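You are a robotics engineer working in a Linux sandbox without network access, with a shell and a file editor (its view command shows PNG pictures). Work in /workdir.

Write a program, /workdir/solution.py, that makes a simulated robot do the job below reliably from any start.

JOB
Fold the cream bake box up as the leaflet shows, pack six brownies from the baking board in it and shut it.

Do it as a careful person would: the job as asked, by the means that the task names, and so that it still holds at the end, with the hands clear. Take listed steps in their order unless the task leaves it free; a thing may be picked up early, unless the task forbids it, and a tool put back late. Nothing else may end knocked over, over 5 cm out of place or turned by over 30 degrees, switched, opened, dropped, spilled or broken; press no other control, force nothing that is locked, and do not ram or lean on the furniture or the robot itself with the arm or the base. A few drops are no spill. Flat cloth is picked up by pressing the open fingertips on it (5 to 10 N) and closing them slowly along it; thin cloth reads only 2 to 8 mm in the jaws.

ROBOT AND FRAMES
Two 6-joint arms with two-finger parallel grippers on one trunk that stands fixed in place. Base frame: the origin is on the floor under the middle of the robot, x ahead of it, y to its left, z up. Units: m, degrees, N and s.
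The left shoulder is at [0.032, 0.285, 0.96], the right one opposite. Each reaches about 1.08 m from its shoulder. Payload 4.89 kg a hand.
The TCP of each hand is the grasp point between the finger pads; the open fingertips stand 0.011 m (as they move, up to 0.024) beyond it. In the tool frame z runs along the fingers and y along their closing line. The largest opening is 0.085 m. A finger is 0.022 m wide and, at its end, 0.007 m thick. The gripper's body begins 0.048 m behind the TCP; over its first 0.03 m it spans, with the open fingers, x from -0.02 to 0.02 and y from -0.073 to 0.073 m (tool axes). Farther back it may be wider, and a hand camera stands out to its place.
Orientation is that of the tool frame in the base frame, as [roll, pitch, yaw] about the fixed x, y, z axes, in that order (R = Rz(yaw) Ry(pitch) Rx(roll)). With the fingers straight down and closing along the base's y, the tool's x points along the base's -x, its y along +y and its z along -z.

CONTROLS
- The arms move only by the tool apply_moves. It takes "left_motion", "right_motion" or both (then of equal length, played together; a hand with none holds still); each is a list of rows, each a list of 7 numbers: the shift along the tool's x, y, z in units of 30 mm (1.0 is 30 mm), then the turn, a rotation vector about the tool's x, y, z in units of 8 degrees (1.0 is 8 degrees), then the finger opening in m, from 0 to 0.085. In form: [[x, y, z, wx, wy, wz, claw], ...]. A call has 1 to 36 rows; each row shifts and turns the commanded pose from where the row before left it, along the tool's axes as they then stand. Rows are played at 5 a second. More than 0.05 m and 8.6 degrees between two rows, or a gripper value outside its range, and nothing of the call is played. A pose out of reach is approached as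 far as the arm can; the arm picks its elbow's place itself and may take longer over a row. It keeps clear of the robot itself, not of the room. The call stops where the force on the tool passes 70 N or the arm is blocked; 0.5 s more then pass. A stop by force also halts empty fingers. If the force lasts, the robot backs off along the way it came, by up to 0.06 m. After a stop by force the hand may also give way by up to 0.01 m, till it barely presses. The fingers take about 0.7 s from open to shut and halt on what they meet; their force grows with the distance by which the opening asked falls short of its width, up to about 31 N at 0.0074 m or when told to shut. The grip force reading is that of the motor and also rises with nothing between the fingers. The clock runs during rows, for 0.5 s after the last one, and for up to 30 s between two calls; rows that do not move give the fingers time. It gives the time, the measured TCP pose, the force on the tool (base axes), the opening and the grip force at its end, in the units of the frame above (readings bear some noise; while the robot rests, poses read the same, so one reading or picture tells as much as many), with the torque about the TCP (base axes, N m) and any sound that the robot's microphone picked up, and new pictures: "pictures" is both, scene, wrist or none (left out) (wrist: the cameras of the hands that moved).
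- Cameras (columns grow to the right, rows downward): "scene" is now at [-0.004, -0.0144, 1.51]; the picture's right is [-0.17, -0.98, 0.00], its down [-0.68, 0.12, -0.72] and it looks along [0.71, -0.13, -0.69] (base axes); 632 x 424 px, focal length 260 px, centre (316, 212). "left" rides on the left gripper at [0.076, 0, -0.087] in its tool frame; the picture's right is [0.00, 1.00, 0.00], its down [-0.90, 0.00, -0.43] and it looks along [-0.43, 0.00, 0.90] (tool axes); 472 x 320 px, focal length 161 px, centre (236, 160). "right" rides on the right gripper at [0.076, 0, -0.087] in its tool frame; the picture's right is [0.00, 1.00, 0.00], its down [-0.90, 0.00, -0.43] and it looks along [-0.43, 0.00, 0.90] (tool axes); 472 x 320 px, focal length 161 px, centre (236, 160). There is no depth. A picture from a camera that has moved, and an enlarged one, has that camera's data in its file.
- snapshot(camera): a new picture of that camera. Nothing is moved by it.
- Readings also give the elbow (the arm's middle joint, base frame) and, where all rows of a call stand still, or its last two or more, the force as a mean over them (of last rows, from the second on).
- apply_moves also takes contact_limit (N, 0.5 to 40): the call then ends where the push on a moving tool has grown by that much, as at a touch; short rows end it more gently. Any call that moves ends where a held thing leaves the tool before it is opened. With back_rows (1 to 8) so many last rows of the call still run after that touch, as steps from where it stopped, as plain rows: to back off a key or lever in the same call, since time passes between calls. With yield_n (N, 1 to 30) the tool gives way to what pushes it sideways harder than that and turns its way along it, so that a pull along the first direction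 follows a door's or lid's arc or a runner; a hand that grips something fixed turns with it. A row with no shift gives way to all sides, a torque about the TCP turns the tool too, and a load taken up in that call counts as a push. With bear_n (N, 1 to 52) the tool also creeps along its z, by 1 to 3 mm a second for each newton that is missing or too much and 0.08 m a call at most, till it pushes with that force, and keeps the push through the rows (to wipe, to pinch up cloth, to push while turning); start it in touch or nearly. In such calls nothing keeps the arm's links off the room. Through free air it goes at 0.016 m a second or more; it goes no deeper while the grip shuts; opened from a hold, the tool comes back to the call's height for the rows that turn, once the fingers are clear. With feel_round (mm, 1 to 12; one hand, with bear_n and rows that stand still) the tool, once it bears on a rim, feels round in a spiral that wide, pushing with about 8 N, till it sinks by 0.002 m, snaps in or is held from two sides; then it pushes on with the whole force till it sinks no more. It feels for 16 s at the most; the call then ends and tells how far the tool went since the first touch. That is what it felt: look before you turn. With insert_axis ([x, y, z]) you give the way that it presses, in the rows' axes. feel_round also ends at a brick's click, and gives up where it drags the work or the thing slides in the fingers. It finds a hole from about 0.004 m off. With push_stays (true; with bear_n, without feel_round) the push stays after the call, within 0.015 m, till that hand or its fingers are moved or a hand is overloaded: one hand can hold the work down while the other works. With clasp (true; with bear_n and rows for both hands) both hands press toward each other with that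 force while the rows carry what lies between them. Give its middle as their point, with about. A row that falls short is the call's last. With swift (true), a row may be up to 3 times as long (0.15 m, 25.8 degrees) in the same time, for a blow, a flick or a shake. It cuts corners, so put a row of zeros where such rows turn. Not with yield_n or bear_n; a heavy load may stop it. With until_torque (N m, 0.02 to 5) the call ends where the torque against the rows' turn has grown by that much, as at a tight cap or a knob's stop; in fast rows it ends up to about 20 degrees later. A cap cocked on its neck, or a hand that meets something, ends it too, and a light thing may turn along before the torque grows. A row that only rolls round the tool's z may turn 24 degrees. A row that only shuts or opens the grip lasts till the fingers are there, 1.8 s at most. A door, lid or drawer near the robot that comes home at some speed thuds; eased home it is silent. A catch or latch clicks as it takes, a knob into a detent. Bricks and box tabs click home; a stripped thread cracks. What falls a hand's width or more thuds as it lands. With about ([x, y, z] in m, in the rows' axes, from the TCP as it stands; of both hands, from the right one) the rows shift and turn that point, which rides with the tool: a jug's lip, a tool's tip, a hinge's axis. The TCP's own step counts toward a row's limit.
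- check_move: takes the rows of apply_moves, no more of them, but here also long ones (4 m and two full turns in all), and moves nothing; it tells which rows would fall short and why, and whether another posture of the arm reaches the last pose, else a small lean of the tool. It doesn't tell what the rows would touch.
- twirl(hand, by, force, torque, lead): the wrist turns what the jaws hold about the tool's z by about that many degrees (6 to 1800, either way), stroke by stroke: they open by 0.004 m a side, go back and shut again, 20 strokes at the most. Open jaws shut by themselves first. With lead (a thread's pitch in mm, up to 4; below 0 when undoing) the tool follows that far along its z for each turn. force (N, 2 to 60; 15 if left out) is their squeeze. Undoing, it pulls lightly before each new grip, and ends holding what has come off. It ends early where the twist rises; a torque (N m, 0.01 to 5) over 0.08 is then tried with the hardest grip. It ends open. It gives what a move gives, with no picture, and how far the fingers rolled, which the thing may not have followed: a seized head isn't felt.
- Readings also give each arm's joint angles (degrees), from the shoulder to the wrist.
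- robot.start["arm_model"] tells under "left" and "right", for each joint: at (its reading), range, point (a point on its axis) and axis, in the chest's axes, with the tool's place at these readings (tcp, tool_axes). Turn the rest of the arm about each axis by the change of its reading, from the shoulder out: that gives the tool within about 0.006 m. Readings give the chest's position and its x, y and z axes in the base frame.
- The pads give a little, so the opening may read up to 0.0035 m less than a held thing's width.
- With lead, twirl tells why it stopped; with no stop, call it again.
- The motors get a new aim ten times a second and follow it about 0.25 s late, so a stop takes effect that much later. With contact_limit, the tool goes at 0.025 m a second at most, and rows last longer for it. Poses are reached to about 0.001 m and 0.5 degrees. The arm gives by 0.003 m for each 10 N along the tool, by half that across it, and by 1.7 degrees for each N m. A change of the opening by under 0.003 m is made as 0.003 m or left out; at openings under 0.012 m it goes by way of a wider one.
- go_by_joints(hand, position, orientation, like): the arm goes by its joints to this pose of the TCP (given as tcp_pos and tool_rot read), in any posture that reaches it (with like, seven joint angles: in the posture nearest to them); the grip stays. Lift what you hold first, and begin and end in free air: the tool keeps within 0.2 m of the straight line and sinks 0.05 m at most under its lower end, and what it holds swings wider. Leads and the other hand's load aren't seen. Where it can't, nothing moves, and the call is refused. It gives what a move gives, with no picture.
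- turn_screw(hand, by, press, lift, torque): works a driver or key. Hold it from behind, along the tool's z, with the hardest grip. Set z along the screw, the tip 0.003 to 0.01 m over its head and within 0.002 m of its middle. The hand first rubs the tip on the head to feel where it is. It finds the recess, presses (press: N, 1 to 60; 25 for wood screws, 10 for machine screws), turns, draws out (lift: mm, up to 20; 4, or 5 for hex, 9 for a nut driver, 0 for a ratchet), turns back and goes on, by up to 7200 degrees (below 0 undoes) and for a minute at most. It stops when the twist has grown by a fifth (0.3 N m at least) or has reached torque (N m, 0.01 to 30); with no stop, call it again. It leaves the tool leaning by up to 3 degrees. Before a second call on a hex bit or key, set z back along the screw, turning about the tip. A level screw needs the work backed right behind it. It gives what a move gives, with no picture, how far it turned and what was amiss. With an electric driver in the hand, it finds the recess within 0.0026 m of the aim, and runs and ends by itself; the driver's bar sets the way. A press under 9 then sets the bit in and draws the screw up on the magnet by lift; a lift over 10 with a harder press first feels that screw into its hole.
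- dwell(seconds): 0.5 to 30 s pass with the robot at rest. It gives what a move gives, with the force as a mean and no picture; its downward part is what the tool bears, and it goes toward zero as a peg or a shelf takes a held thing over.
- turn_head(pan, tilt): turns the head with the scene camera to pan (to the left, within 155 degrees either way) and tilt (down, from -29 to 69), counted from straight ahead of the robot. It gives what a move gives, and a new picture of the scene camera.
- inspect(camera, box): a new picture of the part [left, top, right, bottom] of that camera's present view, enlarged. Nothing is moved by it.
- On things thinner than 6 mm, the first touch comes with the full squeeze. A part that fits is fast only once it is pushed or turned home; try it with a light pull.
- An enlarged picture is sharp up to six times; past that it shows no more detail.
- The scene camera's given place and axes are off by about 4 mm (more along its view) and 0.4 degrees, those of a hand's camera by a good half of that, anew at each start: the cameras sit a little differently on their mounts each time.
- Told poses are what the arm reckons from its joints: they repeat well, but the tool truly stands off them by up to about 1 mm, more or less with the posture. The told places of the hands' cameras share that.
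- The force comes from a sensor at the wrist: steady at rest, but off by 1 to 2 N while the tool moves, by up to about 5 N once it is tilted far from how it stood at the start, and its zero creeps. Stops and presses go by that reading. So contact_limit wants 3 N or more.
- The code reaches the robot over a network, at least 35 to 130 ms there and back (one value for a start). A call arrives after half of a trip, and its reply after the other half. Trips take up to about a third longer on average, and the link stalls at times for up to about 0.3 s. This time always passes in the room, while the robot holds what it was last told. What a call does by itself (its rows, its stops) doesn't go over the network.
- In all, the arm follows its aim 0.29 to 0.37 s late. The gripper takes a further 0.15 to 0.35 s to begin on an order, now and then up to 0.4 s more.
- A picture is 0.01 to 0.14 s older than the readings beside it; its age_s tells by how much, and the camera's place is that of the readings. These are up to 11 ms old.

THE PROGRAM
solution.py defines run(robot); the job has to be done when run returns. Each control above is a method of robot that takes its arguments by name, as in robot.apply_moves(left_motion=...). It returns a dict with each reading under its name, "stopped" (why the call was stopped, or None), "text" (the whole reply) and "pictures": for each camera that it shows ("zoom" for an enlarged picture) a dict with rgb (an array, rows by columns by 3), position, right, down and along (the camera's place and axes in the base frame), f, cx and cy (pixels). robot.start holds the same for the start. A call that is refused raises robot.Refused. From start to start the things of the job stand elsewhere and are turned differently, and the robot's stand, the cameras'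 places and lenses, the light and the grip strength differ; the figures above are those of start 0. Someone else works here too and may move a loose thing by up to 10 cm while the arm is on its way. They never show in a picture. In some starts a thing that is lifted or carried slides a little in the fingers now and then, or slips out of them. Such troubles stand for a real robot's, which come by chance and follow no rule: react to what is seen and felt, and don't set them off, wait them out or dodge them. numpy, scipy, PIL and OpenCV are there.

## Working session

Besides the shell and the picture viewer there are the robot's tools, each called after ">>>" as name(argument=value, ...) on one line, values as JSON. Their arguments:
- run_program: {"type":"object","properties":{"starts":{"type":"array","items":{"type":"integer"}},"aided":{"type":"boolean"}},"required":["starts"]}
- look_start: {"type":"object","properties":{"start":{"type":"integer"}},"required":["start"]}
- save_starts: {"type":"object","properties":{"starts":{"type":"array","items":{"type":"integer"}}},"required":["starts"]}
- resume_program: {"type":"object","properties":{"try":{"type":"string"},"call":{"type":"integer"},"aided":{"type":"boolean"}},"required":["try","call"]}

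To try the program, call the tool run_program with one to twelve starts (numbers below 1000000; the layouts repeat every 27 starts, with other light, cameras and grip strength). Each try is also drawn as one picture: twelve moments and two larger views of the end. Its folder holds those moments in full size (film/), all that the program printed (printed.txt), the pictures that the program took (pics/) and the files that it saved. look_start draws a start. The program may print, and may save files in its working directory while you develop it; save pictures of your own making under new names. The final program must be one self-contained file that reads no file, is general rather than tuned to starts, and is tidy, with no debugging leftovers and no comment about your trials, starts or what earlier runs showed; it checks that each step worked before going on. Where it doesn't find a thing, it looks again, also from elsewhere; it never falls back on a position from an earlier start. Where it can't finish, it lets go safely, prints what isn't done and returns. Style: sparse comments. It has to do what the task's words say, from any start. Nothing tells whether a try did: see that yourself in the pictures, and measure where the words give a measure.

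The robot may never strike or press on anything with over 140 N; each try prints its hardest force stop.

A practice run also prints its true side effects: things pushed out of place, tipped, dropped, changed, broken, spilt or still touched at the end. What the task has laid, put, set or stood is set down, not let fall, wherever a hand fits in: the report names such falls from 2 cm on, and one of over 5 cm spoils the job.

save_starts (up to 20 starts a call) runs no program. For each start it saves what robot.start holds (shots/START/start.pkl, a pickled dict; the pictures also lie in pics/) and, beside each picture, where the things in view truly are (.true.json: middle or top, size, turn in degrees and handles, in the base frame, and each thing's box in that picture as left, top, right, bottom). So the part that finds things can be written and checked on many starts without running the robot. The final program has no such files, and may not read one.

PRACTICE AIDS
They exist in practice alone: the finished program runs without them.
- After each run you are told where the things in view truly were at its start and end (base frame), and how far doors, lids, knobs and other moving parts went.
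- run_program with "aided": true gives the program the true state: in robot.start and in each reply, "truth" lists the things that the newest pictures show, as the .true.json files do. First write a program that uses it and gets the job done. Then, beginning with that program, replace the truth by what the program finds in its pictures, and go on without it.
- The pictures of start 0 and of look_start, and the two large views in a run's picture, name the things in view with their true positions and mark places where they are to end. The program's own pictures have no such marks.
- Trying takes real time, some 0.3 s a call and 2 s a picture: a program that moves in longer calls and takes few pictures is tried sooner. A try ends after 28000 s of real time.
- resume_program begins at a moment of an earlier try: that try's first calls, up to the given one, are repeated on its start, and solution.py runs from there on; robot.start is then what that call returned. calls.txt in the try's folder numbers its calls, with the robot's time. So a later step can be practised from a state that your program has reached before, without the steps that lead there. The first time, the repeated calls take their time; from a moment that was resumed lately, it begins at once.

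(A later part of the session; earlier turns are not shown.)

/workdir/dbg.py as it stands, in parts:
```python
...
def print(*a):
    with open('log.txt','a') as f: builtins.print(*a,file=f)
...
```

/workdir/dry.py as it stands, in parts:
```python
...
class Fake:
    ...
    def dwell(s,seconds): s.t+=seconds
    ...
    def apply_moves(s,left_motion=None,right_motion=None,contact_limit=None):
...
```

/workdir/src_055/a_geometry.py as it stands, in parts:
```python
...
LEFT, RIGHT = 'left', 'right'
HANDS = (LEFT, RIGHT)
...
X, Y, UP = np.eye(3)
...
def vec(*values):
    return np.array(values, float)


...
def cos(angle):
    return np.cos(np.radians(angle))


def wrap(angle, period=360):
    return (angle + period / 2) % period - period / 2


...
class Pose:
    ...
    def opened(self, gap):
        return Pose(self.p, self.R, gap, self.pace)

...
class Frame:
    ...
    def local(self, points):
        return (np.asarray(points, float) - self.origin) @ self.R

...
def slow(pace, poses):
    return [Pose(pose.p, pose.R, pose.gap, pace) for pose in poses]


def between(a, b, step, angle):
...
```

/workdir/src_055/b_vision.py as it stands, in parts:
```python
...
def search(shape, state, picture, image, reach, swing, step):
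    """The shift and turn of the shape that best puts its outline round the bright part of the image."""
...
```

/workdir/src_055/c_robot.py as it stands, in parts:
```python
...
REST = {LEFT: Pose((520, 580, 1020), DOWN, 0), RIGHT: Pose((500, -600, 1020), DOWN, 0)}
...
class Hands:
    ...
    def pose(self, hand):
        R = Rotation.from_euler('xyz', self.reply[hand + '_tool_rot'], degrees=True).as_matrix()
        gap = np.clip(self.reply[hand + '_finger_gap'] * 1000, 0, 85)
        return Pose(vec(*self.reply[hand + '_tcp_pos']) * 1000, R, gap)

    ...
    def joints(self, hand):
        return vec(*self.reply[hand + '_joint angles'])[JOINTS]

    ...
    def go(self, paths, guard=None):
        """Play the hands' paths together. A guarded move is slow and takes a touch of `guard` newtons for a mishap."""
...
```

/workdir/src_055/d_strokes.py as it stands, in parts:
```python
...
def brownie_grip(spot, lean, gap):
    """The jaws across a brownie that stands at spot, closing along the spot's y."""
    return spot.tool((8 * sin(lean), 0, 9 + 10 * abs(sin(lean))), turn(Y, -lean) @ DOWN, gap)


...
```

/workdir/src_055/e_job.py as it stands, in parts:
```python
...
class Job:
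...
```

```bash
cd /workdir; cat > grip.py <<'E'


def run(robot):
    np.set_printoptions(suppress=True,precision=1,linewidth=200,legacy='1.25')
    def log(*a):
        with open('log.txt','a') as f: print(*a,file=f)
    job=Job(robot); H=job.hands
    H.go({h:[REST[h]] for h in HANDS}); H.rest_joints={h:H.joints(h) for h in HANDS}
    def brownies(q): return [b for b in q['truth'] if b['name']=='brownie']
    bs=brownies(robot.snapshot(camera='scene'))
    mid=np.mean([b['centre'] for b in bs],0); F=Frame(*mid*1000,bs[0]['yaw'])
    def index(b):
        u,v,_=F.local(vec(*b['centre'])*1000); return int(u>0)+2*int(round(v/82)+1)
    bs.sort(key=index); log(len(bs),[index(b) for b in bs],bs[0])
    def raw(path,**k):
        rows=[p for a,b in zip([H.aim[RIGHT],*path],path) for p in between(a,b,b.pace,8)]
        t=H.reply['time_s']; r=H.reply=robot.apply_moves(right_motion=H.rows(RIGHT,rows),**k)
        H.aim[RIGHT]=H.pose(RIGHT).opened(rows[-1].gap) if r['stopped'] else rows[-1]
        m=re.search(r'row (\d+)',r['stopped'] or '') or re.search(r'stopped in row (\d+)',r['text'])
        return f"[{r['time_s']-t:.1f}s g{r['right_finger_gap']*1000:.1f} f{r['right_grasp_force']:.1f}"+(f" STOP{m.group(1) if m else ''}" if r['stopped'] else '')+']'
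    def near(p):
        q=robot.snapshot(camera='right'); H.reply={**H.reply,'time_s':q.get('time_s',H.reply['time_s'])}
        return min(brownies(q),key=lambda b:np.linalg.norm(vec(*b['centre'])[:2]*1000-p[:2]),default=None)
    shift=int(abs(mid[0]*1000))%6; first=True
    for k,b in enumerate(bs):
        h,sq,mode=V=VARIANTS[(k+shift)%len(VARIANTS)]
        for rep in range(REPS):
            s=Frame(*vec(*b['centre'])[:2]*1000,750,wrap(b['yaw'],180)); lean=12*np.sign(cos(s.yaw))
            if b['centre'][2]>0.764 or b['centre'][2]<0.758: log('  lost',b['centre']); break
            G=lambda g,z=0:brownie_grip(s,lean,g)+UP*(h-9+z)
            try: H.go({RIGHT:[G(66,70)]*(rep==0)+[G(66,28),*slow(10,[G(66)])]})
            except Trouble as e: log('  trouble',e); break
            if mode=='step': o=raw([G(52-sq)]*2)
            if mode=='staged': o=raw([G(55)]*2)+raw([G(52-sq)]*2)
            if mode=='ramp': o=raw([G(g) for g in (58,55,52,49,52-sq,52-sq)])
            if first: log(H.reply['text']); first=False
            o+=' L'+raw(slow(12,[G(52-sq,32)])+[G(52-sq,32)]*3)
            if 'STOP' in o: o+=raw(slow(12,[G(52-sq,32)])+[G(52-sq,32)]*2)
            t=near(s.origin); d=s.local(vec(*t['centre'])*1000)-(0,0,11.3+32) if t else None
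            o+=f" d={d} tilt={t and t.get('tilt')}"
            raw(slow(10,[G(52-sq,1.5)]),contact_limit=4); raw([H.aim[RIGHT].opened(66)]*2+slow(15,[G(66,40)]))
            b=near(s.origin) or b
            log('T',k,V,o)
        H.go({RIGHT:[H.aim[RIGHT]+40*UP]})
E
cat > /tmp/cfg.py <<'E'
VARIANTS=[(9,4.5,'step'),(9,6.5,'step'),(3,4.5,'step'),(3,6.5,'step'),(9,6.5,'staged'),(6,5.5,'ramp')]
REPS=3
E
sh build.sh grip.py /tmp/cfg.py; cat build.sh; python3 -c "import solution"
```

```text
#!/bin/sh
cat src/a_geometry.py src/b_vision.py src/c_robot.py src/d_strokes.py src/e_job.py src/f_pack.py "$@" > ${OUT:-solution.py}; python3 -m py_compile ${OUT:-solution.py}
```

>>> run_program(starts=[105,106,108,119,120,122], aided=true)

```text
start 105: the program ran to its end; ended at 182 s after 142 calls; force stops 0; side effects: bake brownie5 broken; picture: runs/059_start105/film.png
truly, at the start (base frame, m): cream bake box middle [0.845, 0.084, 0.741], turned -10.0 degrees; brownie middle [0.834, -0.331, 0.761], turned -24.0 degrees; cream bake box inside top [0.845, 0.086, 0.743], turned -10.0 degrees; brownie middle [0.869, -0.255, 0.761], turned -25.0 degrees; brownie middle [0.904, -0.362, 0.761], turned -27.0 degrees; brownie middle [0.8, -0.406, 0.761], turned -25.0 degrees; brownie middle [0.869, -0.438, 0.761], turned -29.0 degrees; brownie middle [0.938, -0.287, 0.761], turned -21.0 degrees; cream bake box left side middle [0.734, 0.103, 0.741], turned to 0.0 degrees (shut 90.0, open 0.0); cream bake box left front ear middle [0.715, -0.013, 0.741], turned to -0.0 degrees (shut 90.0, open 0.0); cream bake box left back ear middle [0.754, 0.218, 0.741], turned to 0.0 degrees (shut 90.0, open 0.0); cream bake box front wall middle [0.825, -0.032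, 0.741], turned to -0.0 degrees (shut 90.0, open 0.0); cream bake box wall top middle [0.821, -0.06, 0.741], turned to -0.0 degrees (shut 90.0, open 0.0); cream bake box inner wall middle [0.816, -0.088, 0.741], turned to 0.0 degrees (shut 90.0, open 0.0); cream bake box back wall middle [0.864, 0.2, 0.741], turned to -0.0 degrees (shut 90.0, open 0.0); cream bake box left lid wing middle [0.783, 0.33, 0.741], turned to 0.0 degrees (shut 90.0, open 0.0)
truly, at the end (base frame, m): cream bake box middle [0.845, 0.084, 0.741], turned -10.0 degrees; brownie middle [0.799, -0.409, 0.761], turned -25.0 degrees; cream bake box inside top [0.845, 0.086, 0.743], turned -10.0 degrees; brownie middle [0.867, -0.439, 0.761], turned -29.0 degrees; brownie middle [0.835, -0.334, 0.761], turned -24.0 degrees; brownie middle [0.903, -0.365, 0.761], turned -27.0 degrees; brownie middle [0.869, -0.258, 0.761], turned -25.0 degrees; brownie middle [0.938, -0.288, 0.761], turned -21.0 degrees; baking board middle [0.869, -0.347, 0.745], turned -25.0 degrees; cream bake box inner wall middle [0.816, -0.088, 0.741], turned to 0.0 degrees (shut 90.0, open 0.0); cream bake box right front ear middle [0.936, -0.051, 0.741], turned to -0.0 degrees (shut 90.0, open 0.0); cream bake box wall top middle [0.821, -0.06, 0.741], turned to -0.0 degrees (shut 90.0, open 0.0); cream bake box front wall middle [0.825, -0.032, 0.741], turned to -0.0 degrees (shut 90.0, open 0.0); cream bake box left front ear middle [0.715, -0.013, 0.741], turned to -0.0 degrees (shut 90.0, open 0.0); cream bake box right side middle [0.955, 0.065, 0.741], turned to 0.0 degrees (shut 90.0, open 0.0); leaflet middle [1.22, 0.019, 0.873], turned -83.0 degrees
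truly, parts that move: cream bake box left side turns from 90 (shut) to 0 (open) degrees: 0 at the start, 0 to 0 on the way, 0 at the end; cream bake box left front ear turns from 90 (shut) to 0 (open) degrees: -0 at the start, -0 to -0 on the way, -0 at the end; cream bake box left back ear turns from 90 (shut) to 0 (open) degrees: 0 at the start, 0 to 0 on the way, 0 at the end; cream bake box front wall turns from 90 (shut) to 0 (open) degrees: -0 at the start, -0 to -0 on the way, -0 at the end; cream bake box wall top turns from 90 (shut) to 0 (open) degrees: -0 at the start, -0 to -0 on the way, -0 at the end; cream bake box inner wall turns from 90 (shut) to 0 (open) degrees: 0 at the start, 0 to 0 on the way, 0 at the end; cream bake box back wall turns from 90 (shut) to 0 (open) degrees: -0 at the start, -0 to -0 on the way, -0 at the end; cream bake box left lid wing turns from 90 (shut) to 0 (open) degrees: 0 at the start, 0 to 0 on the way, 0 at the end

start 106: the program ran to its end; ended at 177 s after 140 calls; force stops 0; side effects: none; picture: runs/059_start106/film.png
truly, at the start (base frame, m): cream bake box middle [0.807, 0.108, 0.741], turned 15.0 degrees; brownie middle [0.867, -0.229, 0.761], turned -23.0 degrees; cream bake box inside top [0.807, 0.11, 0.743], turned 15.0 degrees; brownie middle [0.834, -0.306, 0.761], turned -23.0 degrees; brownie middle [0.904, -0.335, 0.761], turned -28.0 degrees; brownie middle [0.937, -0.259, 0.761], turned -25.0 degrees; brownie middle [0.899, -0.153, 0.761], turned -23.0 degrees; brownie middle [0.969, -0.182, 0.761], turned -20.0 degrees; cream bake box left back ear middle [0.668, 0.191, 0.741], turned to 0.0 degrees (shut 90.0, open 0.0); cream bake box left lid wing middle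 [0.647, 0.306, 0.741], turned to 0.0 degrees (shut 90.0, open 0.0); cream bake box left side middle [0.699, 0.079, 0.741], turned to 0.0 degrees (shut 90.0, open 0.0); cream bake box back wall middle [0.776, 0.221, 0.741], turned to -0.0 degrees (shut 90.0, open 0.0); cream bake box lid middle [0.746, 0.329, 0.741], turned to 0.0 degrees (shut 90.0, open 0.0); cream bake box lid flap middle [0.718, 0.433, 0.741], turned to 0.0 degrees (shut 90.0, open 0.0); cream bake box left front ear middle [0.73, -0.035, 0.741], turned to -0.0 degrees (shut 90.0, open 0.0); baking board middle [0.902, -0.244, 0.745], turned -23.0 degrees
truly, at the end (base frame, m): cream bake box middle [0.807, 0.108, 0.741], turned 15.0 degrees; brownie middle [0.835, -0.306, 0.761], turned -23.0 degrees; cream bake box inside top [0.807, 0.11, 0.743], turned 15.0 degrees; brownie middle [0.904, -0.336, 0.761], turned -28.0 degrees; brownie middle [0.867, -0.23, 0.761], turned -23.0 degrees; brownie middle [0.935, -0.259, 0.761], turned -25.0 degrees; brownie middle [0.896, -0.152, 0.761], turned -23.0 degrees; brownie middle [0.968, -0.183, 0.761], turned -20.0 degrees; baking board middle [0.902, -0.244, 0.745], turned -23.0 degrees; cream bake box inner wall middle [0.853, -0.06, 0.741], turned to 0.0 degrees (shut 90.0, open 0.0); cream bake box wall top middle [0.846, -0.033, 0.741], turned to -0.0 degrees (shut 90.0, open 0.0); cream bake box right front ear middle [0.946, 0.025, 0.741], turned to -0.0 degrees (shut 90.0, open 0.0); cream bake box front wall middle [0.838, -0.005, 0.741], turned to -0.0 degrees (shut 90.0, open 0.0); cream bake box left front ear middle [0.73, -0.035, 0.741], turned to -0.0 degrees (shut 90.0, open 0.0); cream bake box right side middle [0.915, 0.138,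 0.741], turned to 0.0 degrees (shut 90.0, open 0.0); cream bake box lid flap middle [0.718, 0.433, 0.741], turned to 0.0 degrees (shut 90.0, open 0.0)
truly, parts that move: cream bake box left back ear turns from 90 (shut) to 0 (open) degrees: 0 at the start, 0 to 0 on the way, 0 at the end; cream bake box left lid wing turns from 90 (shut) to 0 (open) degrees: 0 at the start, 0 to 0 on the way, 0 at the end; cream bake box left side turns from 90 (shut) to 0 (open) degrees: 0 at the start, 0 to 0 on the way, 0 at the end; cream bake box back wall turns from 90 (shut) to 0 (open) degrees: -0 at the start, -0 to -0 on the way, -0 at the end; cream bake box lid turns from 90 (shut) to 0 (open) degrees: 0 at the start, 0 to 0 on the way, 0 at the end; cream bake box lid flap turns from 90 (shut) to 0 (open) degrees: 0 at the start, 0 to 0 on the way, 0 at the end; cream bake box left front ear turns from 90 (shut) to 0 (open) degrees: -0 at the start, -0 to -0 on the way, -0 at the end; cream bake box inner wall turns from 90 (shut) to 0 (open) degrees: 0 at the start, 0 to 0 on the way, 0 at the end

start 108: the program ran to its end; ended at 194 s after 144 calls; force stops 0; side effects: brownie was let fall 2 cm into its place; brownie was let fall 3 cm into its place; picture: runs/059_start108/film.png
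truly, at the start (base frame, m): cream bake box middle [0.768, 0.037, 0.741], turned 31.0 degrees; brownie middle [0.967, -0.33, 0.761], turned -132.0 degrees; cream bake box inside top [0.767, 0.038, 0.743], turned 31.0 degrees; brownie middle [0.855, -0.33, 0.761], turned -134.0 degrees; brownie middle [0.845, -0.218, 0.761], turned -132.0 degrees; brownie middle [0.794, -0.274, 0.761], turned -137.0 degrees; brownie middle [0.906, -0.274, 0.761], turned -132.0 degrees; brownie middle [0.916, -0.386, 0.761], turned -129.0 degrees; cream bake box left lid wing middle [0.562, 0.184, 0.741], turned to 0.0 degrees (shut 90.0, open 0.0); cream bake box left back ear middle [0.612, 0.08, 0.741], turned to 0.0 degrees (shut 90.0, open 0.0); cream bake box lid middle [0.651, 0.234, 0.741], turned to -0.0 degrees (shut 90.0, open 0.0); cream bake box back wall middle [0.708, 0.138, 0.741], turned to -0.0 degrees (shut 90.0, open 0.0); cream bake box left side middle [0.672, -0.021, 0.741], turned to 0.0 degrees (shut 90.0, open 0.0); cream bake box lid flap middle [0.596, 0.326, 0.741], turned to 0.0 degrees (shut 90.0, open 0.0); cream bake box right lid wing middle [0.737, 0.289, 0.741], turned to 0.0 degrees (shut 90.0, open 0.0); cream bake box right back ear middle [0.805, 0.194, 0.741], turned to 0.0 degrees (shut 90.0, open 0.0)
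truly, at the end (base frame, m): cream bake box middle [0.768, 0.037, 0.741], turned 31.0 degrees; brownie middle [0.844, -0.22, 0.761], turned -132.0 degrees; cream bake box inside top [0.767, 0.038, 0.743], turned 31.0 degrees; brownie middle [0.793, -0.275, 0.761], turned -137.0 degrees; brownie middle [0.906, -0.274, 0.761], turned -132.0 degrees; brownie middle [0.854, -0.33, 0.761], turned -134.0 degrees; brownie middle [0.967, -0.329, 0.761], turned -132.0 degrees; brownie middle [0.915, -0.385, 0.761], turned -129.0 degrees; baking board middle [0.881, -0.302, 0.745], turned -132.0 degrees; cream bake box inner wall middle [0.858, -0.113, 0.741], turned to -0.0 degrees (shut 90.0, open 0.0); cream bake box wall top middle [0.843, -0.089, 0.741], turned to -0.0 degrees (shut 90.0, open 0.0); cream bake box left front ear middle [0.732, -0.122, 0.741], turned to -0.0 degrees (shut 90.0, open 0.0); cream bake box front wall middle [0.828, -0.064, 0.741], turned to -0.0 degrees (shut 90.0, open 0.0); cream bake box lid flap middle [0.596, 0.326, 0.741], turned to 0.0 degrees (shut 90.0, open 0.0); cream bake box right front ear middle [0.925, -0.007, 0.741], turned to -0.0 degrees (shut 90.0, open 0.0)
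truly, parts that move: cream bake box left lid wing turns from 90 (shut) to 0 (open) degrees: 0 at the start, 0 to 0 on the way, 0 at the end; cream bake box left back ear turns from 90 (shut) to 0 (open) degrees: 0 at the start, 0 to 0 on the way, 0 at the end; cream bake box lid turns from 90 (shut) to 0 (open) degrees: -0 at the start, -0 to -0 on the way, -0 at the end; cream bake box back wall turns from 90 (shut) to 0 (open) degrees: -0 at the start, -0 to -0 on the way, -0 at the end; cream bake box left side turns from 90 (shut) to 0 (open) degrees: 0 at the start, 0 to 0 on the way, 0 at the end; cream bake box lid flap turns from 90 (shut) to 0 (open) degrees: 0 at the start, 0 to 0 on the way, 0 at the end; cream bake box right lid wing turns from 90 (shut) to 0 (open) degrees: 0 at the start, 0 to 0 on the way, 0 at the end; cream bake box right back ear turns from 90 (shut) to 0 (open) degrees: 0 at the start, 0 to 0 on the way, 0 at the end

start 119: the program ran to its end; ended at 183 s after 140 calls; force stops 0; side effects: none; picture: runs/059_start119/film.png
truly, at the start (base frame, m): cream bake box middle [0.832, 0.23, 0.741], turned 20.0 degrees; brownie middle [0.754, -0.125, 0.761], turned -25.0 degrees; cream bake box inside top [0.832, 0.232, 0.743], turned 20.0 degrees; brownie middle [0.857, -0.081, 0.761], turned -22.0 degrees; brownie middle [0.719, -0.2, 0.761], turned -25.0 degrees; brownie middle [0.788, -0.232, 0.761], turned -29.0 degrees; brownie middle [0.823, -0.156, 0.761], turned -27.0 degrees; brownie middle [0.788, -0.049, 0.761], turned -25.0 degrees; cream bake box left back ear middle [0.688, 0.303, 0.741], turned to 0.0 degrees (shut 90.0, open 0.0); cream bake box left lid wing middle [0.658, 0.415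, 0.741], turned to 0.0 degrees (shut 90.0, open 0.0); cream bake box left side middle [0.727, 0.193, 0.741], turned to 0.0 degrees (shut 90.0, open 0.0); cream bake box back wall middle [0.793, 0.341, 0.741], turned to -0.0 degrees (shut 90.0, open 0.0); cream bake box lid middle [0.756, 0.446, 0.741], turned to 0.0 degrees (shut 90.0, open 0.0); cream bake box left front ear middle [0.766, 0.082, 0.741], turned to -0.0 degrees (shut 90.0, open 0.0); baking board middle [0.788, -0.141, 0.745], turned -25.0 degrees; cream bake box lid flap middle [0.72, 0.547, 0.741], turned to 0.0 degrees (shut 90.0, open 0.0)
truly, at the end (base frame, m): cream bake box middle [0.832, 0.23, 0.741], turned 20.0 degrees; brownie middle [0.718, -0.2, 0.761], turned -25.0 degrees; cream bake box inside top [0.832, 0.232, 0.743], turned 20.0 degrees; brownie middle [0.789, -0.231, 0.761], turned -29.0 degrees; brownie middle [0.754, -0.124, 0.761], turned -25.0 degrees; brownie middle [0.822, -0.156, 0.761], turned -27.0 degrees; brownie middle [0.788, -0.05, 0.761], turned -25.0 degrees; brownie middle [0.857, -0.081, 0.761], turned -22.0 degrees; baking board middle [0.788, -0.141, 0.745], turned -25.0 degrees; cream bake box inner wall middle [0.891, 0.066, 0.741], turned to 0.0 degrees (shut 90.0, open 0.0); cream bake box wall top middle [0.881, 0.092, 0.741], turned to -0.0 degrees (shut 90.0, open 0.0); cream bake box left front ear middle [0.766, 0.082, 0.741], turned to -0.0 degrees (shut 90.0, open 0.0); cream bake box front wall middle [0.872, 0.12, 0.741], turned to -0.0 degrees (shut 90.0, open 0.0); cream bake box right front ear middle [0.977, 0.157, 0.741], turned to -0.0 degrees (shut 90.0, open 0.0); cream bake box left side middle [0.727, 0.193, 0.741], turned to 0.0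 degrees (shut 90.0, open 0.0); cream bake box lid flap middle [0.72, 0.547, 0.741], turned to 0.0 degrees (shut 90.0, open 0.0)
truly, parts that move: cream bake box left back ear turns from 90 (shut) to 0 (open) degrees: 0 at the start, 0 to 0 on the way, 0 at the end; cream bake box left lid wing turns from 90 (shut) to 0 (open) degrees: 0 at the start, 0 to 0 on the way, 0 at the end; cream bake box left side turns from 90 (shut) to 0 (open) degrees: 0 at the start, 0 to 0 on the way, 0 at the end; cream bake box back wall turns from 90 (shut) to 0 (open) degrees: -0 at the start, -0 to -0 on the way, -0 at the end; cream bake box lid turns from 90 (shut) to 0 (open) degrees: 0 at the start, 0 to 0 on the way, 0 at the end; cream bake box left front ear turns from 90 (shut) to 0 (open) degrees: -0 at the start, -0 to -0 on the way, -0 at the end; cream bake box lid flap turns from 90 (shut) to 0 (open) degrees: 0 at the start, 0 to 0 on the way, 0 at the end; cream bake box right lid wing turns from 90 (shut) to 0 (open) degrees: 0 at the start, 0 to 0 on the way, 0 at the end

start 120: the program ran to its end; ended at 180 s after 142 calls; force stops 0; side effects: none; picture: runs/059_start120/film.png
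truly, at the start (base frame, m): cream bake box middle [0.865, 0.316, 0.741], turned 24.0 degrees; brownie middle [0.89, -0.079, 0.761], turned -38.0 degrees; cream bake box inside top [0.864, 0.318, 0.743], turned 24.0 degrees; brownie middle [0.779, -0.092, 0.761], turned -41.0 degrees; brownie middle [0.724, -0.155, 0.761], turned -41.0 degrees; brownie middle [0.836, -0.141, 0.761], turned -43.0 degrees; brownie middle [0.833, -0.029, 0.761], turned -41.0 degrees; brownie middle [0.782, -0.204, 0.761], turned -45.0 degrees; baking board middle [0.807, -0.117, 0.745], turned -41.0 degrees; cream bake box left side middle [0.762, 0.271, 0.741], turned to 0.0 degrees (shut 90.0, open 0.0); cream bake box left back ear middle [0.715, 0.378, 0.741], turned to 0.0 degrees (shut 90.0, open 0.0); cream bake box left front ear middle [0.81, 0.164, 0.741], turned to -0.0 degrees (shut 90.0, open 0.0)
truly, at the end (base frame, m): cream bake box middle [0.865, 0.316, 0.741], turned 24.0 degrees; brownie middle [0.723, -0.156, 0.761], turned -41.0 degrees; cream bake box inside top [0.864, 0.318, 0.743], turned 24.0 degrees; brownie middle [0.781, -0.206, 0.761], turned -45.0 degrees; brownie middle [0.776, -0.094, 0.761], turned -41.0 degrees; brownie middle [0.834, -0.141, 0.761], turned -43.0 degrees; brownie middle [0.832, -0.03, 0.761], turned -41.0 degrees; brownie middle [0.89, -0.08, 0.761], turned -38.0 degrees; baking board middle [0.807, -0.117, 0.745], turned -41.0 degrees; cream bake box inner wall middle [0.935, 0.157, 0.741], turned to 0.0 degrees (shut 90.0, open 0.0); cream bake box left front ear middle [0.81, 0.164, 0.741], turned to -0.0 degrees (shut 90.0, open 0.0); cream bake box wall top middle [0.924, 0.183, 0.741], turned to -0.0 degrees (shut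 90.0, open 0.0); cream bake box front wall middle [0.912, 0.209, 0.741], turned to -0.0 degrees (shut 90.0, open 0.0); cream bake box left lid wing middle [0.677, 0.488, 0.741], turned to 0.0 degrees (shut 90.0, open 0.0); cream bake box lid flap middle [0.729, 0.624, 0.741], turned to 0.0 degrees (shut 90.0, open 0.0); cream bake box right front ear middle [1.015, 0.254, 0.741], turned to -0.0 degrees (shut 90.0, open 0.0)
truly, parts that move: cream bake box left side turns from 90 (shut) to 0 (open) degrees: 0 at the start, 0 to 0 on the way, 0 at the end; cream bake box left back ear turns from 90 (shut) to 0 (open) degrees: 0 at the start, 0 to 0 on the way, 0 at the end; cream bake box left front ear turns from 90 (shut) to 0 (open) degrees: -0 at the start, -0 to -0 on the way, -0 at the end; cream bake box left lid wing turns from 90 (shut) to 0 (open) degrees: 0 at the start, 0 to 0 on the way, 0 at the end; cream bake box lid flap turns from 90 (shut) to 0 (open) degrees: 0 at the start, 0 to 0 on the way, 0 at the end; cream bake box lid turns from 90 (shut) to 0 (open) degrees: 0 at the start, 0 to 0 on the way, 0 at the end; cream bake box back wall turns from 90 (shut) to 0 (open) degrees: -0 at the start, -0 to -0 on the way, -0 at the end; cream bake box right lid wing turns from 90 (shut) to 0 (open) degrees: 0 at the start, 0 to 0 on the way, 0 at the end

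start 122: the program ran to its end; ended at 183 s after 141 calls; force stops 0; side effects: none; picture: runs/059_start122/film.png
truly, at the start (base frame, m): cream bake box middle [0.835, 0.19, 0.741], turned -34.0 degrees; brownie middle [0.553, 0.002, 0.761], turned 171.0 degrees; cream bake box inside top [0.836, 0.191, 0.743], turned -34.0 degrees; brownie middle [0.617, -0.169, 0.761], turned 176.0 degrees; brownie middle [0.623, -0.086, 0.761], turned 176.0 degrees; brownie middle [0.547, -0.081, 0.761], turned 174.0 degrees; brownie middle [0.629, -0.003, 0.761], turned 176.0 degrees; brownie middle [0.541, -0.163, 0.761], turned 179.0 degrees; cream bake box left side middle [0.742, 0.252, 0.741], turned to 0.0 degrees (shut 90.0, open 0.0); cream bake box left front ear middle [0.677, 0.154, 0.741], turned to -0.0 degrees (shut 90.0, open 0.0); cream bake box left back ear middle [0.806, 0.349, 0.741], turned to 0.0 degrees (shut 90.0, open 0.0); cream bake box front wall middle [0.77, 0.092, 0.741], turned to -0.0 degrees (shut 90.0, open 0.0); cream bake box back wall middle [0.9, 0.288, 0.741], turned to -0.0 degrees (shut 90.0, open 0.0); cream bake box wall top middle [0.754, 0.068, 0.741], turned to -0.0 degrees (shut 90.0, open 0.0); cream bake box left lid wing middle [0.879, 0.44, 0.741], turned to 0.0 degrees (shut 90.0, open 0.0); baking board middle [0.585, -0.083, 0.745], turned 176.0 degrees
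truly, at the end (base frame, m): cream bake box middle [0.835, 0.19, 0.741], turned -34.0 degrees; brownie middle [0.629, -0.003, 0.761], turned 176.0 degrees; cream bake box inside top [0.836, 0.191, 0.743], turned -34.0 degrees; brownie middle [0.553, 0.003, 0.761], turned 171.0 degrees; brownie middle [0.623, -0.086, 0.761], turned 176.0 degrees; brownie middle [0.546, -0.08, 0.761], turned 174.0 degrees; brownie middle [0.617, -0.169, 0.761], turned 176.0 degrees; brownie middle [0.541, -0.162, 0.761], turned 179.0 degrees; baking board middle [0.585, -0.083, 0.745], turned 176.0 degrees; cream bake box inner wall middle [0.739, 0.045, 0.741], turned to 0.0 degrees (shut 90.0, open 0.0); cream bake box wall top middle [0.754, 0.068, 0.741], turned to -0.0 degrees (shut 90.0, open 0.0); cream bake box front wall middle [0.77, 0.092, 0.741], turned to -0.0 degrees (shut 90.0, open 0.0); cream bake box left front ear middle [0.677, 0.154, 0.741], turned to -0.0 degrees (shut 90.0, open 0.0); cream bake box right front ear middle [0.863, 0.03, 0.741], turned to -0.0 degrees (shut 90.0, open 0.0)
truly, parts that move: cream bake box left side turns from 90 (shut) to 0 (open) degrees: 0 at the start, 0 to 0 on the way, 0 at the end; cream bake box left front ear turns from 90 (shut) to 0 (open) degrees: -0 at the start, -0 to -0 on the way, -0 at the end; cream bake box left back ear turns from 90 (shut) to 0 (open) degrees: 0 at the start, 0 to 0 on the way, 0 at the end; cream bake box front wall turns from 90 (shut) to 0 (open) degrees: -0 at the start, -0 to -0 on the way, -0 at the end; cream bake box back wall turns from 90 (shut) to 0 (open) degrees: -0 at the start, -0 to -0 on the way, -0 at the end; cream bake box wall top turns from 90 (shut) to 0 (open) degrees: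 -0 at the start, -0 to -0 on the way, -0 at the end; cream bake box left lid wing turns from 90 (shut) to 0 (open) degrees: 0 at the start, 0 to 0 on the way, 0 at the end; cream bake box inner wall turns from 90 (shut) to 0 (open) degrees: 0 at the start, 0 to 0 on the way, 0 at the end
```

```bash
cd /workdir; cp final_055.py solution.py; for s in 105 106 108 119 120 122; do echo "== $s"; grep -E "^T|lost|trouble" runs/059_start$s/log.txt | sed -E "s/ tilt=None//; s/[(),']//g; s/ +/ /g"; done; grep -vE "^(T|left|right|chest|head)" runs/059_start105/log.txt | cut -c1-400
```

```text
== 105
T 0 9 6.5 staged [1.1s g54.7 f0.1][1.6s g45.6 f4.3] L[1.9s g45.6 f4.5] d=[ 0.4 -0.9 -0.3] tilt=0
T 0 9 6.5 staged [1.6s g55.3 f0.0][1.1s g46.4 f3.2] L[1.9s g46.4 f3.1] d=[ 0.4 -0.9 0.7] tilt=0
T 0 9 6.5 staged [1.1s g55.3 f0.1][1.0s g46.4 f3.2] L[1.9s g46.4 f3.0] d=[ 0.4 -0.9 -0.3] tilt=0
T 1 6 5.5 ramp [2.1s g46.1 f4.4] L[1.9s g46.1 f4.1] d=[-0.9 -0.5 -0.3] tilt=0
T 1 6 5.5 ramp [2.2s g46.4 f3.8] L[1.8s g46.4 f3.0] d=[-0.4 -1.4 0.7] tilt=0
T 1 6 5.5 ramp [2.9s g47.6 f2.6 STOP6] L[1.8s g47.3 f1.8][1.3s g47.3 f1.6] d=[-0.9 -0.5 1.7] tilt=0
T 2 9 4.5 step [1.7s g48.8 f0.8] L[0.6s g49.1 f6.1 STOP1][1.4s g47.6 f0.0 STOP4] d=[ 0.4 -0.9 -32.3] tilt=0
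T 2 9 4.5 step [1.6s g48.5 f1.8] L[1.9s g47.9 f2.1] d=[ 0.4 -0.9 -0.3] tilt=0
T 2 9 4.5 step [1.6s g47.6 f0.4] L[0.7s g47.9 f1.7 STOP1][1.4s g47.9 f2.0] d=[ 1.3 -0.5 -0.3] tilt=0
T 3 9 6.5 step [1.7s g46.4 f1.5] L[0.7s g46.7 f2.6 STOP1][1.2s g53.2 f2.0 STOP4] d=[ 0.5 -0.9 -32.3] tilt=0
T 3 9 6.5 step [1.7s g46.1 f2.6] L[1.8s g46.1 f2.6] d=[ 0.5 -0.9 -0.3] tilt=0
T 3 9 6.5 step [1.1s g45.6 f3.7] L[1.8s g45.6 f3.1] d=[-0.4 -1.3 -0.3] tilt=0
T 4 3 4.5 step [1.7s g47.9 f2.1] L[1.9s g47.9 f1.9] d=[ 1.3 -0.5 -0.3] tilt=0
T 4 3 4.5 step [1.7s g47.6 f2.3] L[1.8s g47.6 f2.8] d=[ 1.3 -0.5 -1.3] tilt=0
T 4 3 4.5 step [1.1s g47.9 f2.1] L[1.8s g47.9 f1.9] d=[-0.5 -1.3 0.7] tilt=0
T 5 3 6.5 step [1.0s g42.3 f25.2] L[1.0s g46.1 f2.0 STOP2][1.4s g46.1 f1.2] d=[ 0. 0. -3.3] tilt=0
T 5 3 6.5 step [1.1s g45.2 f2.1] L[1.8s g45.2 f2.3] d=[-0.6 -1.3 -0.3] tilt=0
T 5 3 6.5 step [1.2s g45.6 f1.7] L[1.9s g45.6 f1.3] d=[ 0.4 -0.9 -0.3] tilt=0
== 106
T 0 9 6.5 step [1.7s g46.8 f3.4] L[1.8s g46.4 f3.3] d=[ 0. 0. -0.3] tilt=0
T 0 9 6.5 step [1.7s g46.4 f3.6] L[1.9s g46.4 f3.4] d=[ 0. 0. -0.3] tilt=0
T 0 9 6.5 step [1.6s g45.6 f0.3] L[0.7s g46.4 f3.0 STOP1][1.4s g46.4 f2.7] d=[ 0. 0. -0.3] tilt=0
T 1 3 4.5 step [1.1s g48.0 f1.5] L[1.8s g48.0 f1.8] d=[ 0.5 -0.9 -0.3] tilt=0
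T 1 3 4.5 step [1.1s g48.4 f1.7] L[1.8s g48.4 f1.8] d=[-0.9 -0.5 -0.3] tilt=0
T 1 3 4.5 step [1.1s g48.0 f1.8] L[1.9s g48.0 f1.7] d=[-0.9 -0.5 -1.3] tilt=0
T 2 3 6.5 step [1.1s g46.4 f3.3] L[1.8s g46.8 f2.7] d=[ 0.4 -0.9 -0.3] tilt=0
T 2 3 6.5 step [1.0s g46.4 f3.0] L[1.9s g46.4 f2.8] d=[ 0. 0. -0.3] tilt=0
T 2 3 6.5 step [1.6s g46.4 f3.6] L[1.9s g46.0 f2.9] d=[ 0. 0. -0.3] tilt=0
T 3 9 6.5 staged [1.0s g54.8 f0.0][1.1s g46.8 f2.5] L[1.8s g46.8 f2.5] d=[-0.9 -0.4 0.7] tilt=0
T 3 9 6.5 staged [1.0s g55.6 f0.1][1.1s g46.4 f3.3] L[1.8s g46.4 f2.8] d=[-0.9 -0.4 0.7] tilt=0
T 3 9 6.5 staged [1.1s g55.2 f0.0][1.1s g46.4 f3.2] L[1.8s g46.4 f2.4] d=[-0.9 -0.4 -0.3] tilt=0
T 4 6 5.5 ramp [1.9s g47.6 f2.4] L[1.8s g47.6 f2.7] d=[-0.9 -0.4 0.7] tilt=0
T 4 6 5.5 ramp [2.2s g46.8 f2.6] L[1.9s g46.8 f2.7] d=[0. 0. 0.7] tilt=0
T 4 6 5.5 ramp [2.1s g47.6 f2.3] L[1.7s g47.2 f2.7 STOP6][1.3s g47.2 f2.8] d=[ -3.2 -0.3 -14.3] tilt=1
T 5 9 4.5 step [1.7s g48.0 f1.6] L[0.6s g48.0 f1.8 STOP1][1.5s g48.0 f2.0] d=[0. 0. 0.7] tilt=1
T 5 9 4.5 step [1.1s g48.4 f2.1] L[1.8s g48.4 f1.7] d=[ 0.3 -0.9 -0.3] tilt=0
T 5 9 4.5 step [1.7s g46.8 f3.2] L[1.8s g46.8 f2.6] d=[ 0. 0. -0.3] tilt=0
== 108
T 0 9 6.5 staged [1.1s g55.7 f0.1][1.8s g47.3 f2.8] L[2.0s g46.9 f2.7] d=[-0.7 -0.7 -0.3] tilt=0
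T 0 9 6.5 staged [1.8s g54.8 f0.1][1.2s g45.5 f6.4] L[1.1s g46.0 f0.0 STOP4][1.4s g46.0 f0.0] d=[ -0.7 -0.7 -32.3] tilt=0
T 0 9 6.5 staged [1.1s g55.2 f0.0][1.2s g44.9 f15.6] L[1.0s g46.4 f5.5 STOP3][1.2s g50.8 f1.5 STOP3] d=[ -1.4 0.1 -32.3] tilt=0
T 1 6 5.5 ramp [2.1s g45.5 f3.9] L[2.0s g45.5 f3.8] d=[-1.4 -0. -0.3] tilt=0
T 1 6 5.5 ramp [2.7s g54.8 f1.0 STOP6] L[1.9s g47.5 f2.2][1.4s g47.5 f2.4] d=[-1.4 -0. -0.3] tilt=1
T 1 6 5.5 ramp [2.9s g48.0 f1.5 STOP6] L[2.6s g46.9 f0.1][1.4s g46.9 f0.1] d=[ 0. 0. -32.3] tilt=0
T 2 9 4.5 step [1.8s g46.9 f3.2] L[1.9s g46.9 f3.7] d=[ 0.7 0.7 -0.3] tilt=0
T 2 9 4.5 step [1.1s g48.4 f2.3] L[2.0s g48.4 f2.4] d=[-1.4 0.1 0.7] tilt=0
T 2 9 4.5 step [1.8s g48.4 f2.1] L[2.0s g48.4 f1.4] d=[0. 0. 0.7] tilt=0
T 3 9 6.5 step [1.8s g46.9 f3.6] L[1.9s g46.9 f3.0] d=[ 0. 0. -0.3] tilt=0
T 3 9 6.5 step [1.2s g44.9 f17.6] L[1.0s g45.1 f0.1 STOP3][1.4s g45.1 f0.2] d=[ 0. 0. -32.3] tilt=0
T 3 9 6.5 step [1.1s g46.9 f3.6] L[1.9s g46.9 f2.3] d=[-0.7 0.7 0.7] tilt=0
T 4 3 4.5 step [1.8s g48.4 f1.8] L[1.9s g48.4 f1.8] d=[ 0.7 0.7 -0.3] tilt=0
T 4 3 4.5 step [1.8s g48.4 f2.4] L[2.0s g48.4 f1.5] d=[-0.7 0.7 -0.3] tilt=0
T 4 3 4.5 step [1.8s g50.8 f0.2] L[1.6s g48.0 f0.1 STOP6][1.3s g48.0 f0.0] d=[ 0. 0. -32.3] tilt=0
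T 5 3 6.5 step [1.8s g46.9 f3.2] L[2.0s g46.9 f3.2] d=[ 0.8 0.6 -0.3] tilt=0
T 5 3 6.5 step [1.3s g43.1 f15.0] L[1.0s g45.1 f0.2 STOP3][1.3s g45.1 f0.1] d=[ 0. 0. -32.3] tilt=0
T 5 3 6.5 step [1.2s g46.9 f3.5] L[1.9s g46.9 f2.7] d=[ 0.8 0.6 -0.3] tilt=0
== 119
T 0 3 4.5 step [1.8s g47.9 f2.3] L[1.9s g47.9 f1.2] d=[ 0. 0. -0.3] tilt=0
T 0 3 4.5 step [1.1s g47.1 f2.8] L[1.9s g47.1 f2.0] d=[ 0. 0. -0.3] tilt=0
T 0 3 4.5 step [1.1s g47.5 f2.8] L[1.9s g47.5 f1.7] d=[ 0. 0. -0.3] tilt=0
T 1 3 6.5 step [1.1s g46.7 f2.8] L[1.8s g46.7 f2.2] d=[ 0. 0. -0.3] tilt=0
T 1 3 6.5 step [1.1s g46.7 f2.7] L[1.9s g46.7 f2.1] d=[-0.5 0.9 0.7] tilt=0
T 1 3 6.5 step [1.7s g46.7 f3.4] L[1.9s g46.7 f3.2] d=[ 0.9 0.5 -0.3] tilt=0
T 2 9 6.5 staged [1.7s g55.5 f0.1][1.1s g46.7 f3.2] L[1.9s g46.7 f2.3] d=[0. 0. 0.7] tilt=0
T 2 9 6.5 staged [1.1s g55.5 f0.0][1.1s g46.7 f2.9] L[1.9s g46.7 f2.3] d=[ 0. 0. -0.3] tilt=0
T 2 9 6.5 staged [1.1s g55.5 f0.1][1.7s g46.7 f2.8] L[1.9s g46.7 f2.1] d=[ 0. 0. -0.3] tilt=0
T 3 6 5.5 ramp [2.5s g47.5 f1.7 STOP6] L[1.9s g47.1 f1.0][1.3s g47.1 f1.8] d=[-1.3 0.4 1.7] tilt=0
T 3 6 5.5 ramp [2.5s g47.9 f1.1 STOP6] L[1.8s g47.5 f0.9][1.4s g47.5 f1.0] d=[ 0. 0. -0.3] tilt=0
T 3 6 5.5 ramp [2.1s g46.4 f1.7] L[1.9s g46.4 f1.5] d=[ 0. 0. -1.3] tilt=0
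T 4 9 4.5 step [1.1s g47.9 f1.5] L[1.9s g47.9 f1.5] d=[ 0.4 -0.9 -0.3] tilt=0
T 4 9 4.5 step [1.1s g47.9 f2.7] L[1.9s g47.5 f2.0] d=[-0.9 -0.4 0.7] tilt=0
T 4 9 4.5 step [1.9s g48.3 f1.7] L[1.9s g48.3 f1.3] d=[ 0. 0. -0.3] tilt=0
T 5 9 6.5 step [1.9s g40.7 f12.2] L[0.8s g46.7 f1.2 STOP2][1.5s g46.7 f1.8] d=[0. 0. 0.7] tilt=0
T 5 9 6.5 step [1.1s g46.4 f1.5] L[1.9s g46.4 f2.5] d=[-0.9 -0.4 -0.3] tilt=0
T 5 9 6.5 step [1.1s g46.4 f2.4] L[1.9s g46.0 f1.5] d=[ 0. 0. -0.3] tilt=0
== 120
T 0 3 6.5 step [1.0s g46.4 f3.3] L[1.9s g46.4 f2.7] d=[-0.8 -0.7 -0.3] tilt=0
T 0 3 6.5 step [1.1s g46.4 f3.3] L[1.8s g46.4 f2.7] d=[ 0.7 -0.8 -0.3] tilt=0
T 0 3 6.5 step [1.1s g46.4 f4.0] L[1.8s g46.4 f3.3] d=[-0.1 -1.4 -0.3] tilt=0
T 1 9 6.5 staged [1.6s g55.2 f0.2][1.7s g45.2 f4.9] L[1.8s g44.8 f4.8] d=[-0. -1.4 -1.3] tilt=0
T 1 9 6.5 staged [1.0s g55.5 f0.1][1.6s g45.6 f4.6] L[1.9s g45.6 f3.5] d=[-0.7 -0.7 -0.3] tilt=0
T 1 9 6.5 staged [1.7s g55.2 f0.0][1.6s g46.4 f3.2] L[1.9s g46.4 f3.4] d=[ 0.7 -0.7 -0.3] tilt=0
T 2 6 5.5 ramp [2.4s g46.7 f2.5] L[1.9s g46.7 f2.3] d=[-0.8 -0.7 0.7] tilt=0
T 2 6 5.5 ramp [2.0s g44.8 f4.3] L[1.9s g44.8 f4.5] d=[-0.1 -1.4 -0.3] tilt=0
T 2 6 5.5 ramp [2.4s g46.0 f3.8] L[1.8s g46.0 f3.3] d=[-0.1 -1.4 0.7] tilt=0
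T 3 9 4.5 step [1.2s g41.3 f12.3] L[0.7s g48.0 f1.8 STOP2][1.5s g48.0 f0.7] d=[-0.7 -0.7 -2.3] tilt=0
T 3 9 4.5 step [1.1s g47.2 f2.3] L[1.8s g47.2 f1.1] d=[ 0. 0. -0.3] tilt=0
T 3 9 4.5 step [1.0s g47.2 f2.3] L[1.8s g46.7 f1.3] d=[ 0. 0. -0.3] tilt=0
T 4 9 6.5 step [1.1s g44.4 f17.5] L[1.0s g46.0 f0.0 STOP3][1.2s g46.0 f0.0] d=[ -0.8 -0.7 -32.3] tilt=0
T 4 9 6.5 step [1.6s g48.4 f0.5] L[0.6s g46.0 f2.0 STOP1][1.5s g46.0 f1.6] d=[ 0.7 -0.8 -0.3] tilt=0
T 4 9 6.5 step [1.6s g45.2 f1.9] L[1.9s g45.2 f1.7] d=[-0.8 -0.7 -0.3] tilt=0
T 5 3 4.5 step [1.6s g48.0 f2.3] L[1.9s g48.0 f2.8] d=[0. 0. 0.7] tilt=0
T 5 3 4.5 step [1.7s g47.6 f0.1] L[0.6s g48.0 f2.0 STOP1][1.7s g48.0 f1.7] d=[ 0.6 -0.8 0.7] tilt=0
T 5 3 4.5 step [1.6s g49.2 f1.9] L[0.7s g48.0 f1.6 STOP1][1.4s g48.0 f1.3] d=[0. 0. 0.7] tilt=0
== 122
T 0 3 6.5 step [1.6s g46.8 f3.0] L[1.9s g46.8 f2.9] d=[ 0. 0. -0.3] tilt=0
T 0 3 6.5 step [1.0s g47.2 f3.2] L[1.9s g46.8 f2.1] d=[ 0. 0. -0.3] tilt=0
T 0 3 6.5 step [1.6s g47.2 f2.5] L[1.9s g46.8 f2.5] d=[ 0. 0. -0.3] tilt=0
T 1 9 6.5 staged [1.0s g54.7 f0.1][1.1s g47.2 f2.3] L[1.5s g47.2 f1.1 STOP6][1.2s g45.4 f0.0] d=[ -0.2 1. -32.3] tilt=0
T 1 9 6.5 staged [1.1s g55.1 f0.1][1.6s g46.8 f2.8] L[1.9s g46.8 f2.6] d=[-0.2 1. -0.3] tilt=0
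T 1 9 6.5 staged [1.7s g55.4 f0.0][1.6s g46.8 f2.7] L[1.9s g46.8 f2.4] d=[ 0. 0. -0.3] tilt=0
T 2 6 5.5 ramp [2.1s g46.1 f2.3] L[1.8s g46.1 f2.9] d=[0. 0. 0.7] tilt=0
T 2 6 5.5 ramp [3.0s g47.2 f5.7 STOP6] L[1.3s g46.8 f0.1 STOP4][1.2s g46.8 f0.1] d=[ 1. 0.1 -32.3] tilt=0
T 2 6 5.5 ramp [2.2s g46.8 f2.3] L[1.8s g46.8 f1.7] d=[-1. -0.1 -0.3] tilt=0
T 3 9 4.5 step [1.1s g48.2 f1.4] L[1.8s g48.2 f1.3] d=[-1.1 0.9 -0.3] tilt=0
T 3 9 4.5 step [1.6s g47.9 f2.2] L[1.9s g47.9 f1.4] d=[-1. -0.1 -1.3] tilt=0
T 3 9 4.5 step [1.6s g48.2 f1.6] L[1.9s g48.2 f2.0] d=[ 0. 0. -0.3] tilt=0
T 4 9 6.5 step [1.6s g46.8 f2.5] L[1.9s g46.8 f2.4] d=[ 0. 0. -0.3] tilt=0
T 4 9 6.5 step [1.7s g46.8 f2.3] L[1.8s g46.8 f2.1] d=[ 0. 0. -0.3] tilt=0
T 4 9 6.5 step [1.1s g47.2 f3.9] L[1.8s g46.8 f2.1] d=[0. 0. 0.7] tilt=0
T 5 3 4.5 step [1.1s g49.0 f1.9] L[1.6s g47.9 f0.1 STOP6][1.3s g47.9 f0.3] d=[ 0. 0. -32.3] tilt=0
T 5 3 4.5 step [1.7s g47.2 f0.0] L[0.6s g50.0 f3.6 STOP1][1.4s g47.5 f2.0] d=[ 0. 0. -7.3] tilt=0
T 5 3 4.5 step [1.6s g48.2 f1.6] L[1.9s g47.9 f1.3] d=[ 0. 0. -0.3] tilt=0
6 [0, 1, 2, 3, 4, 5] {'name': 'brownie', 'centre': [0.8, -0.406, 0.761], 'size': [0.043, 0.052, 0.023], 'yaw': -25.0, 'tilt': 0, 'foot_top_z': [0.75, 0.773]}
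time_s: 9.1
```

```bash
cd /workdir
cat > grip2.py <<'E'


def run(robot):
    def log(*a):
        with open('log.txt','a') as f: print(*a,file=f)
    job=Job(robot); H=job.hands
    H.go({h:[REST[h]] for h in HANDS}); H.rest_joints={h:H.joints(h) for h in HANDS}
    def brownies(q): return [b for b in q['truth'] if b['name']=='brownie']
    bs=brownies(robot.snapshot(camera='scene'))
    mid=np.mean([b['centre'] for b in bs],0); F=Frame(*mid*1000,bs[0]['yaw'])
    def index(b):
        u,v,_=F.local(vec(*b['centre'])*1000); return int(u>0)+2*int(round(v/82)+1)
    bs.sort(key=index)
    def tell(r,t):
        return f"{r['time_s']-t:.1f}:{r['right_finger_gap']*1000:.1f}/{r['right_grasp_force']:.1f}"+('!' if r['stopped'] else '')
    def jaws(*gaps):
        t=H.reply['time_s']; H.reply=robot.apply_moves(right_motion=[[0,0,0,0,0,0,g/1000] for g in gaps]); return tell(H.reply,t)
    def wait():
        t=H.reply['time_s']; H.reply=robot.dwell(seconds=.5); return tell(H.reply,t)
    for k,b in enumerate(bs):
        s=Frame(*vec(*b['centre'])[:2]*1000,750,wrap(b['yaw'],180)); lean=12*np.sign(cos(s.yaw))
        G=lambda z:(brownie_grip(s,lean,47)+UP*z).opened(66)
        H.go({RIGHT:[G(70),G(28),*slow(10,[G(0)])]})
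        for rep in range(REPS):
            for name in np.roll(list(PROCS),k+rep):
                o=[jaws(*g) for g in PROCS[name]]; w=[wait() for _ in range(WAITS)]
                log('T',k,name,*o,'|',*w); jaws(66)
        H.aim[RIGHT]=H.pose(RIGHT).opened(66); H.go({RIGHT:[G(70)]})
E
cat > /tmp/cfg.py <<'E'
PROCS={'one47':[[47.5]],'two47':[[47.5]*2],'one49':[[49.5]],'t51_47':[[51],[47.5]],'t54_50_46':[[54],[50],[46]],'t52_46':[[52],[46]]}
REPS=2; WAITS=2
E
sh build.sh grip2.py /tmp/cfg.py
```

```text
(no output)
```

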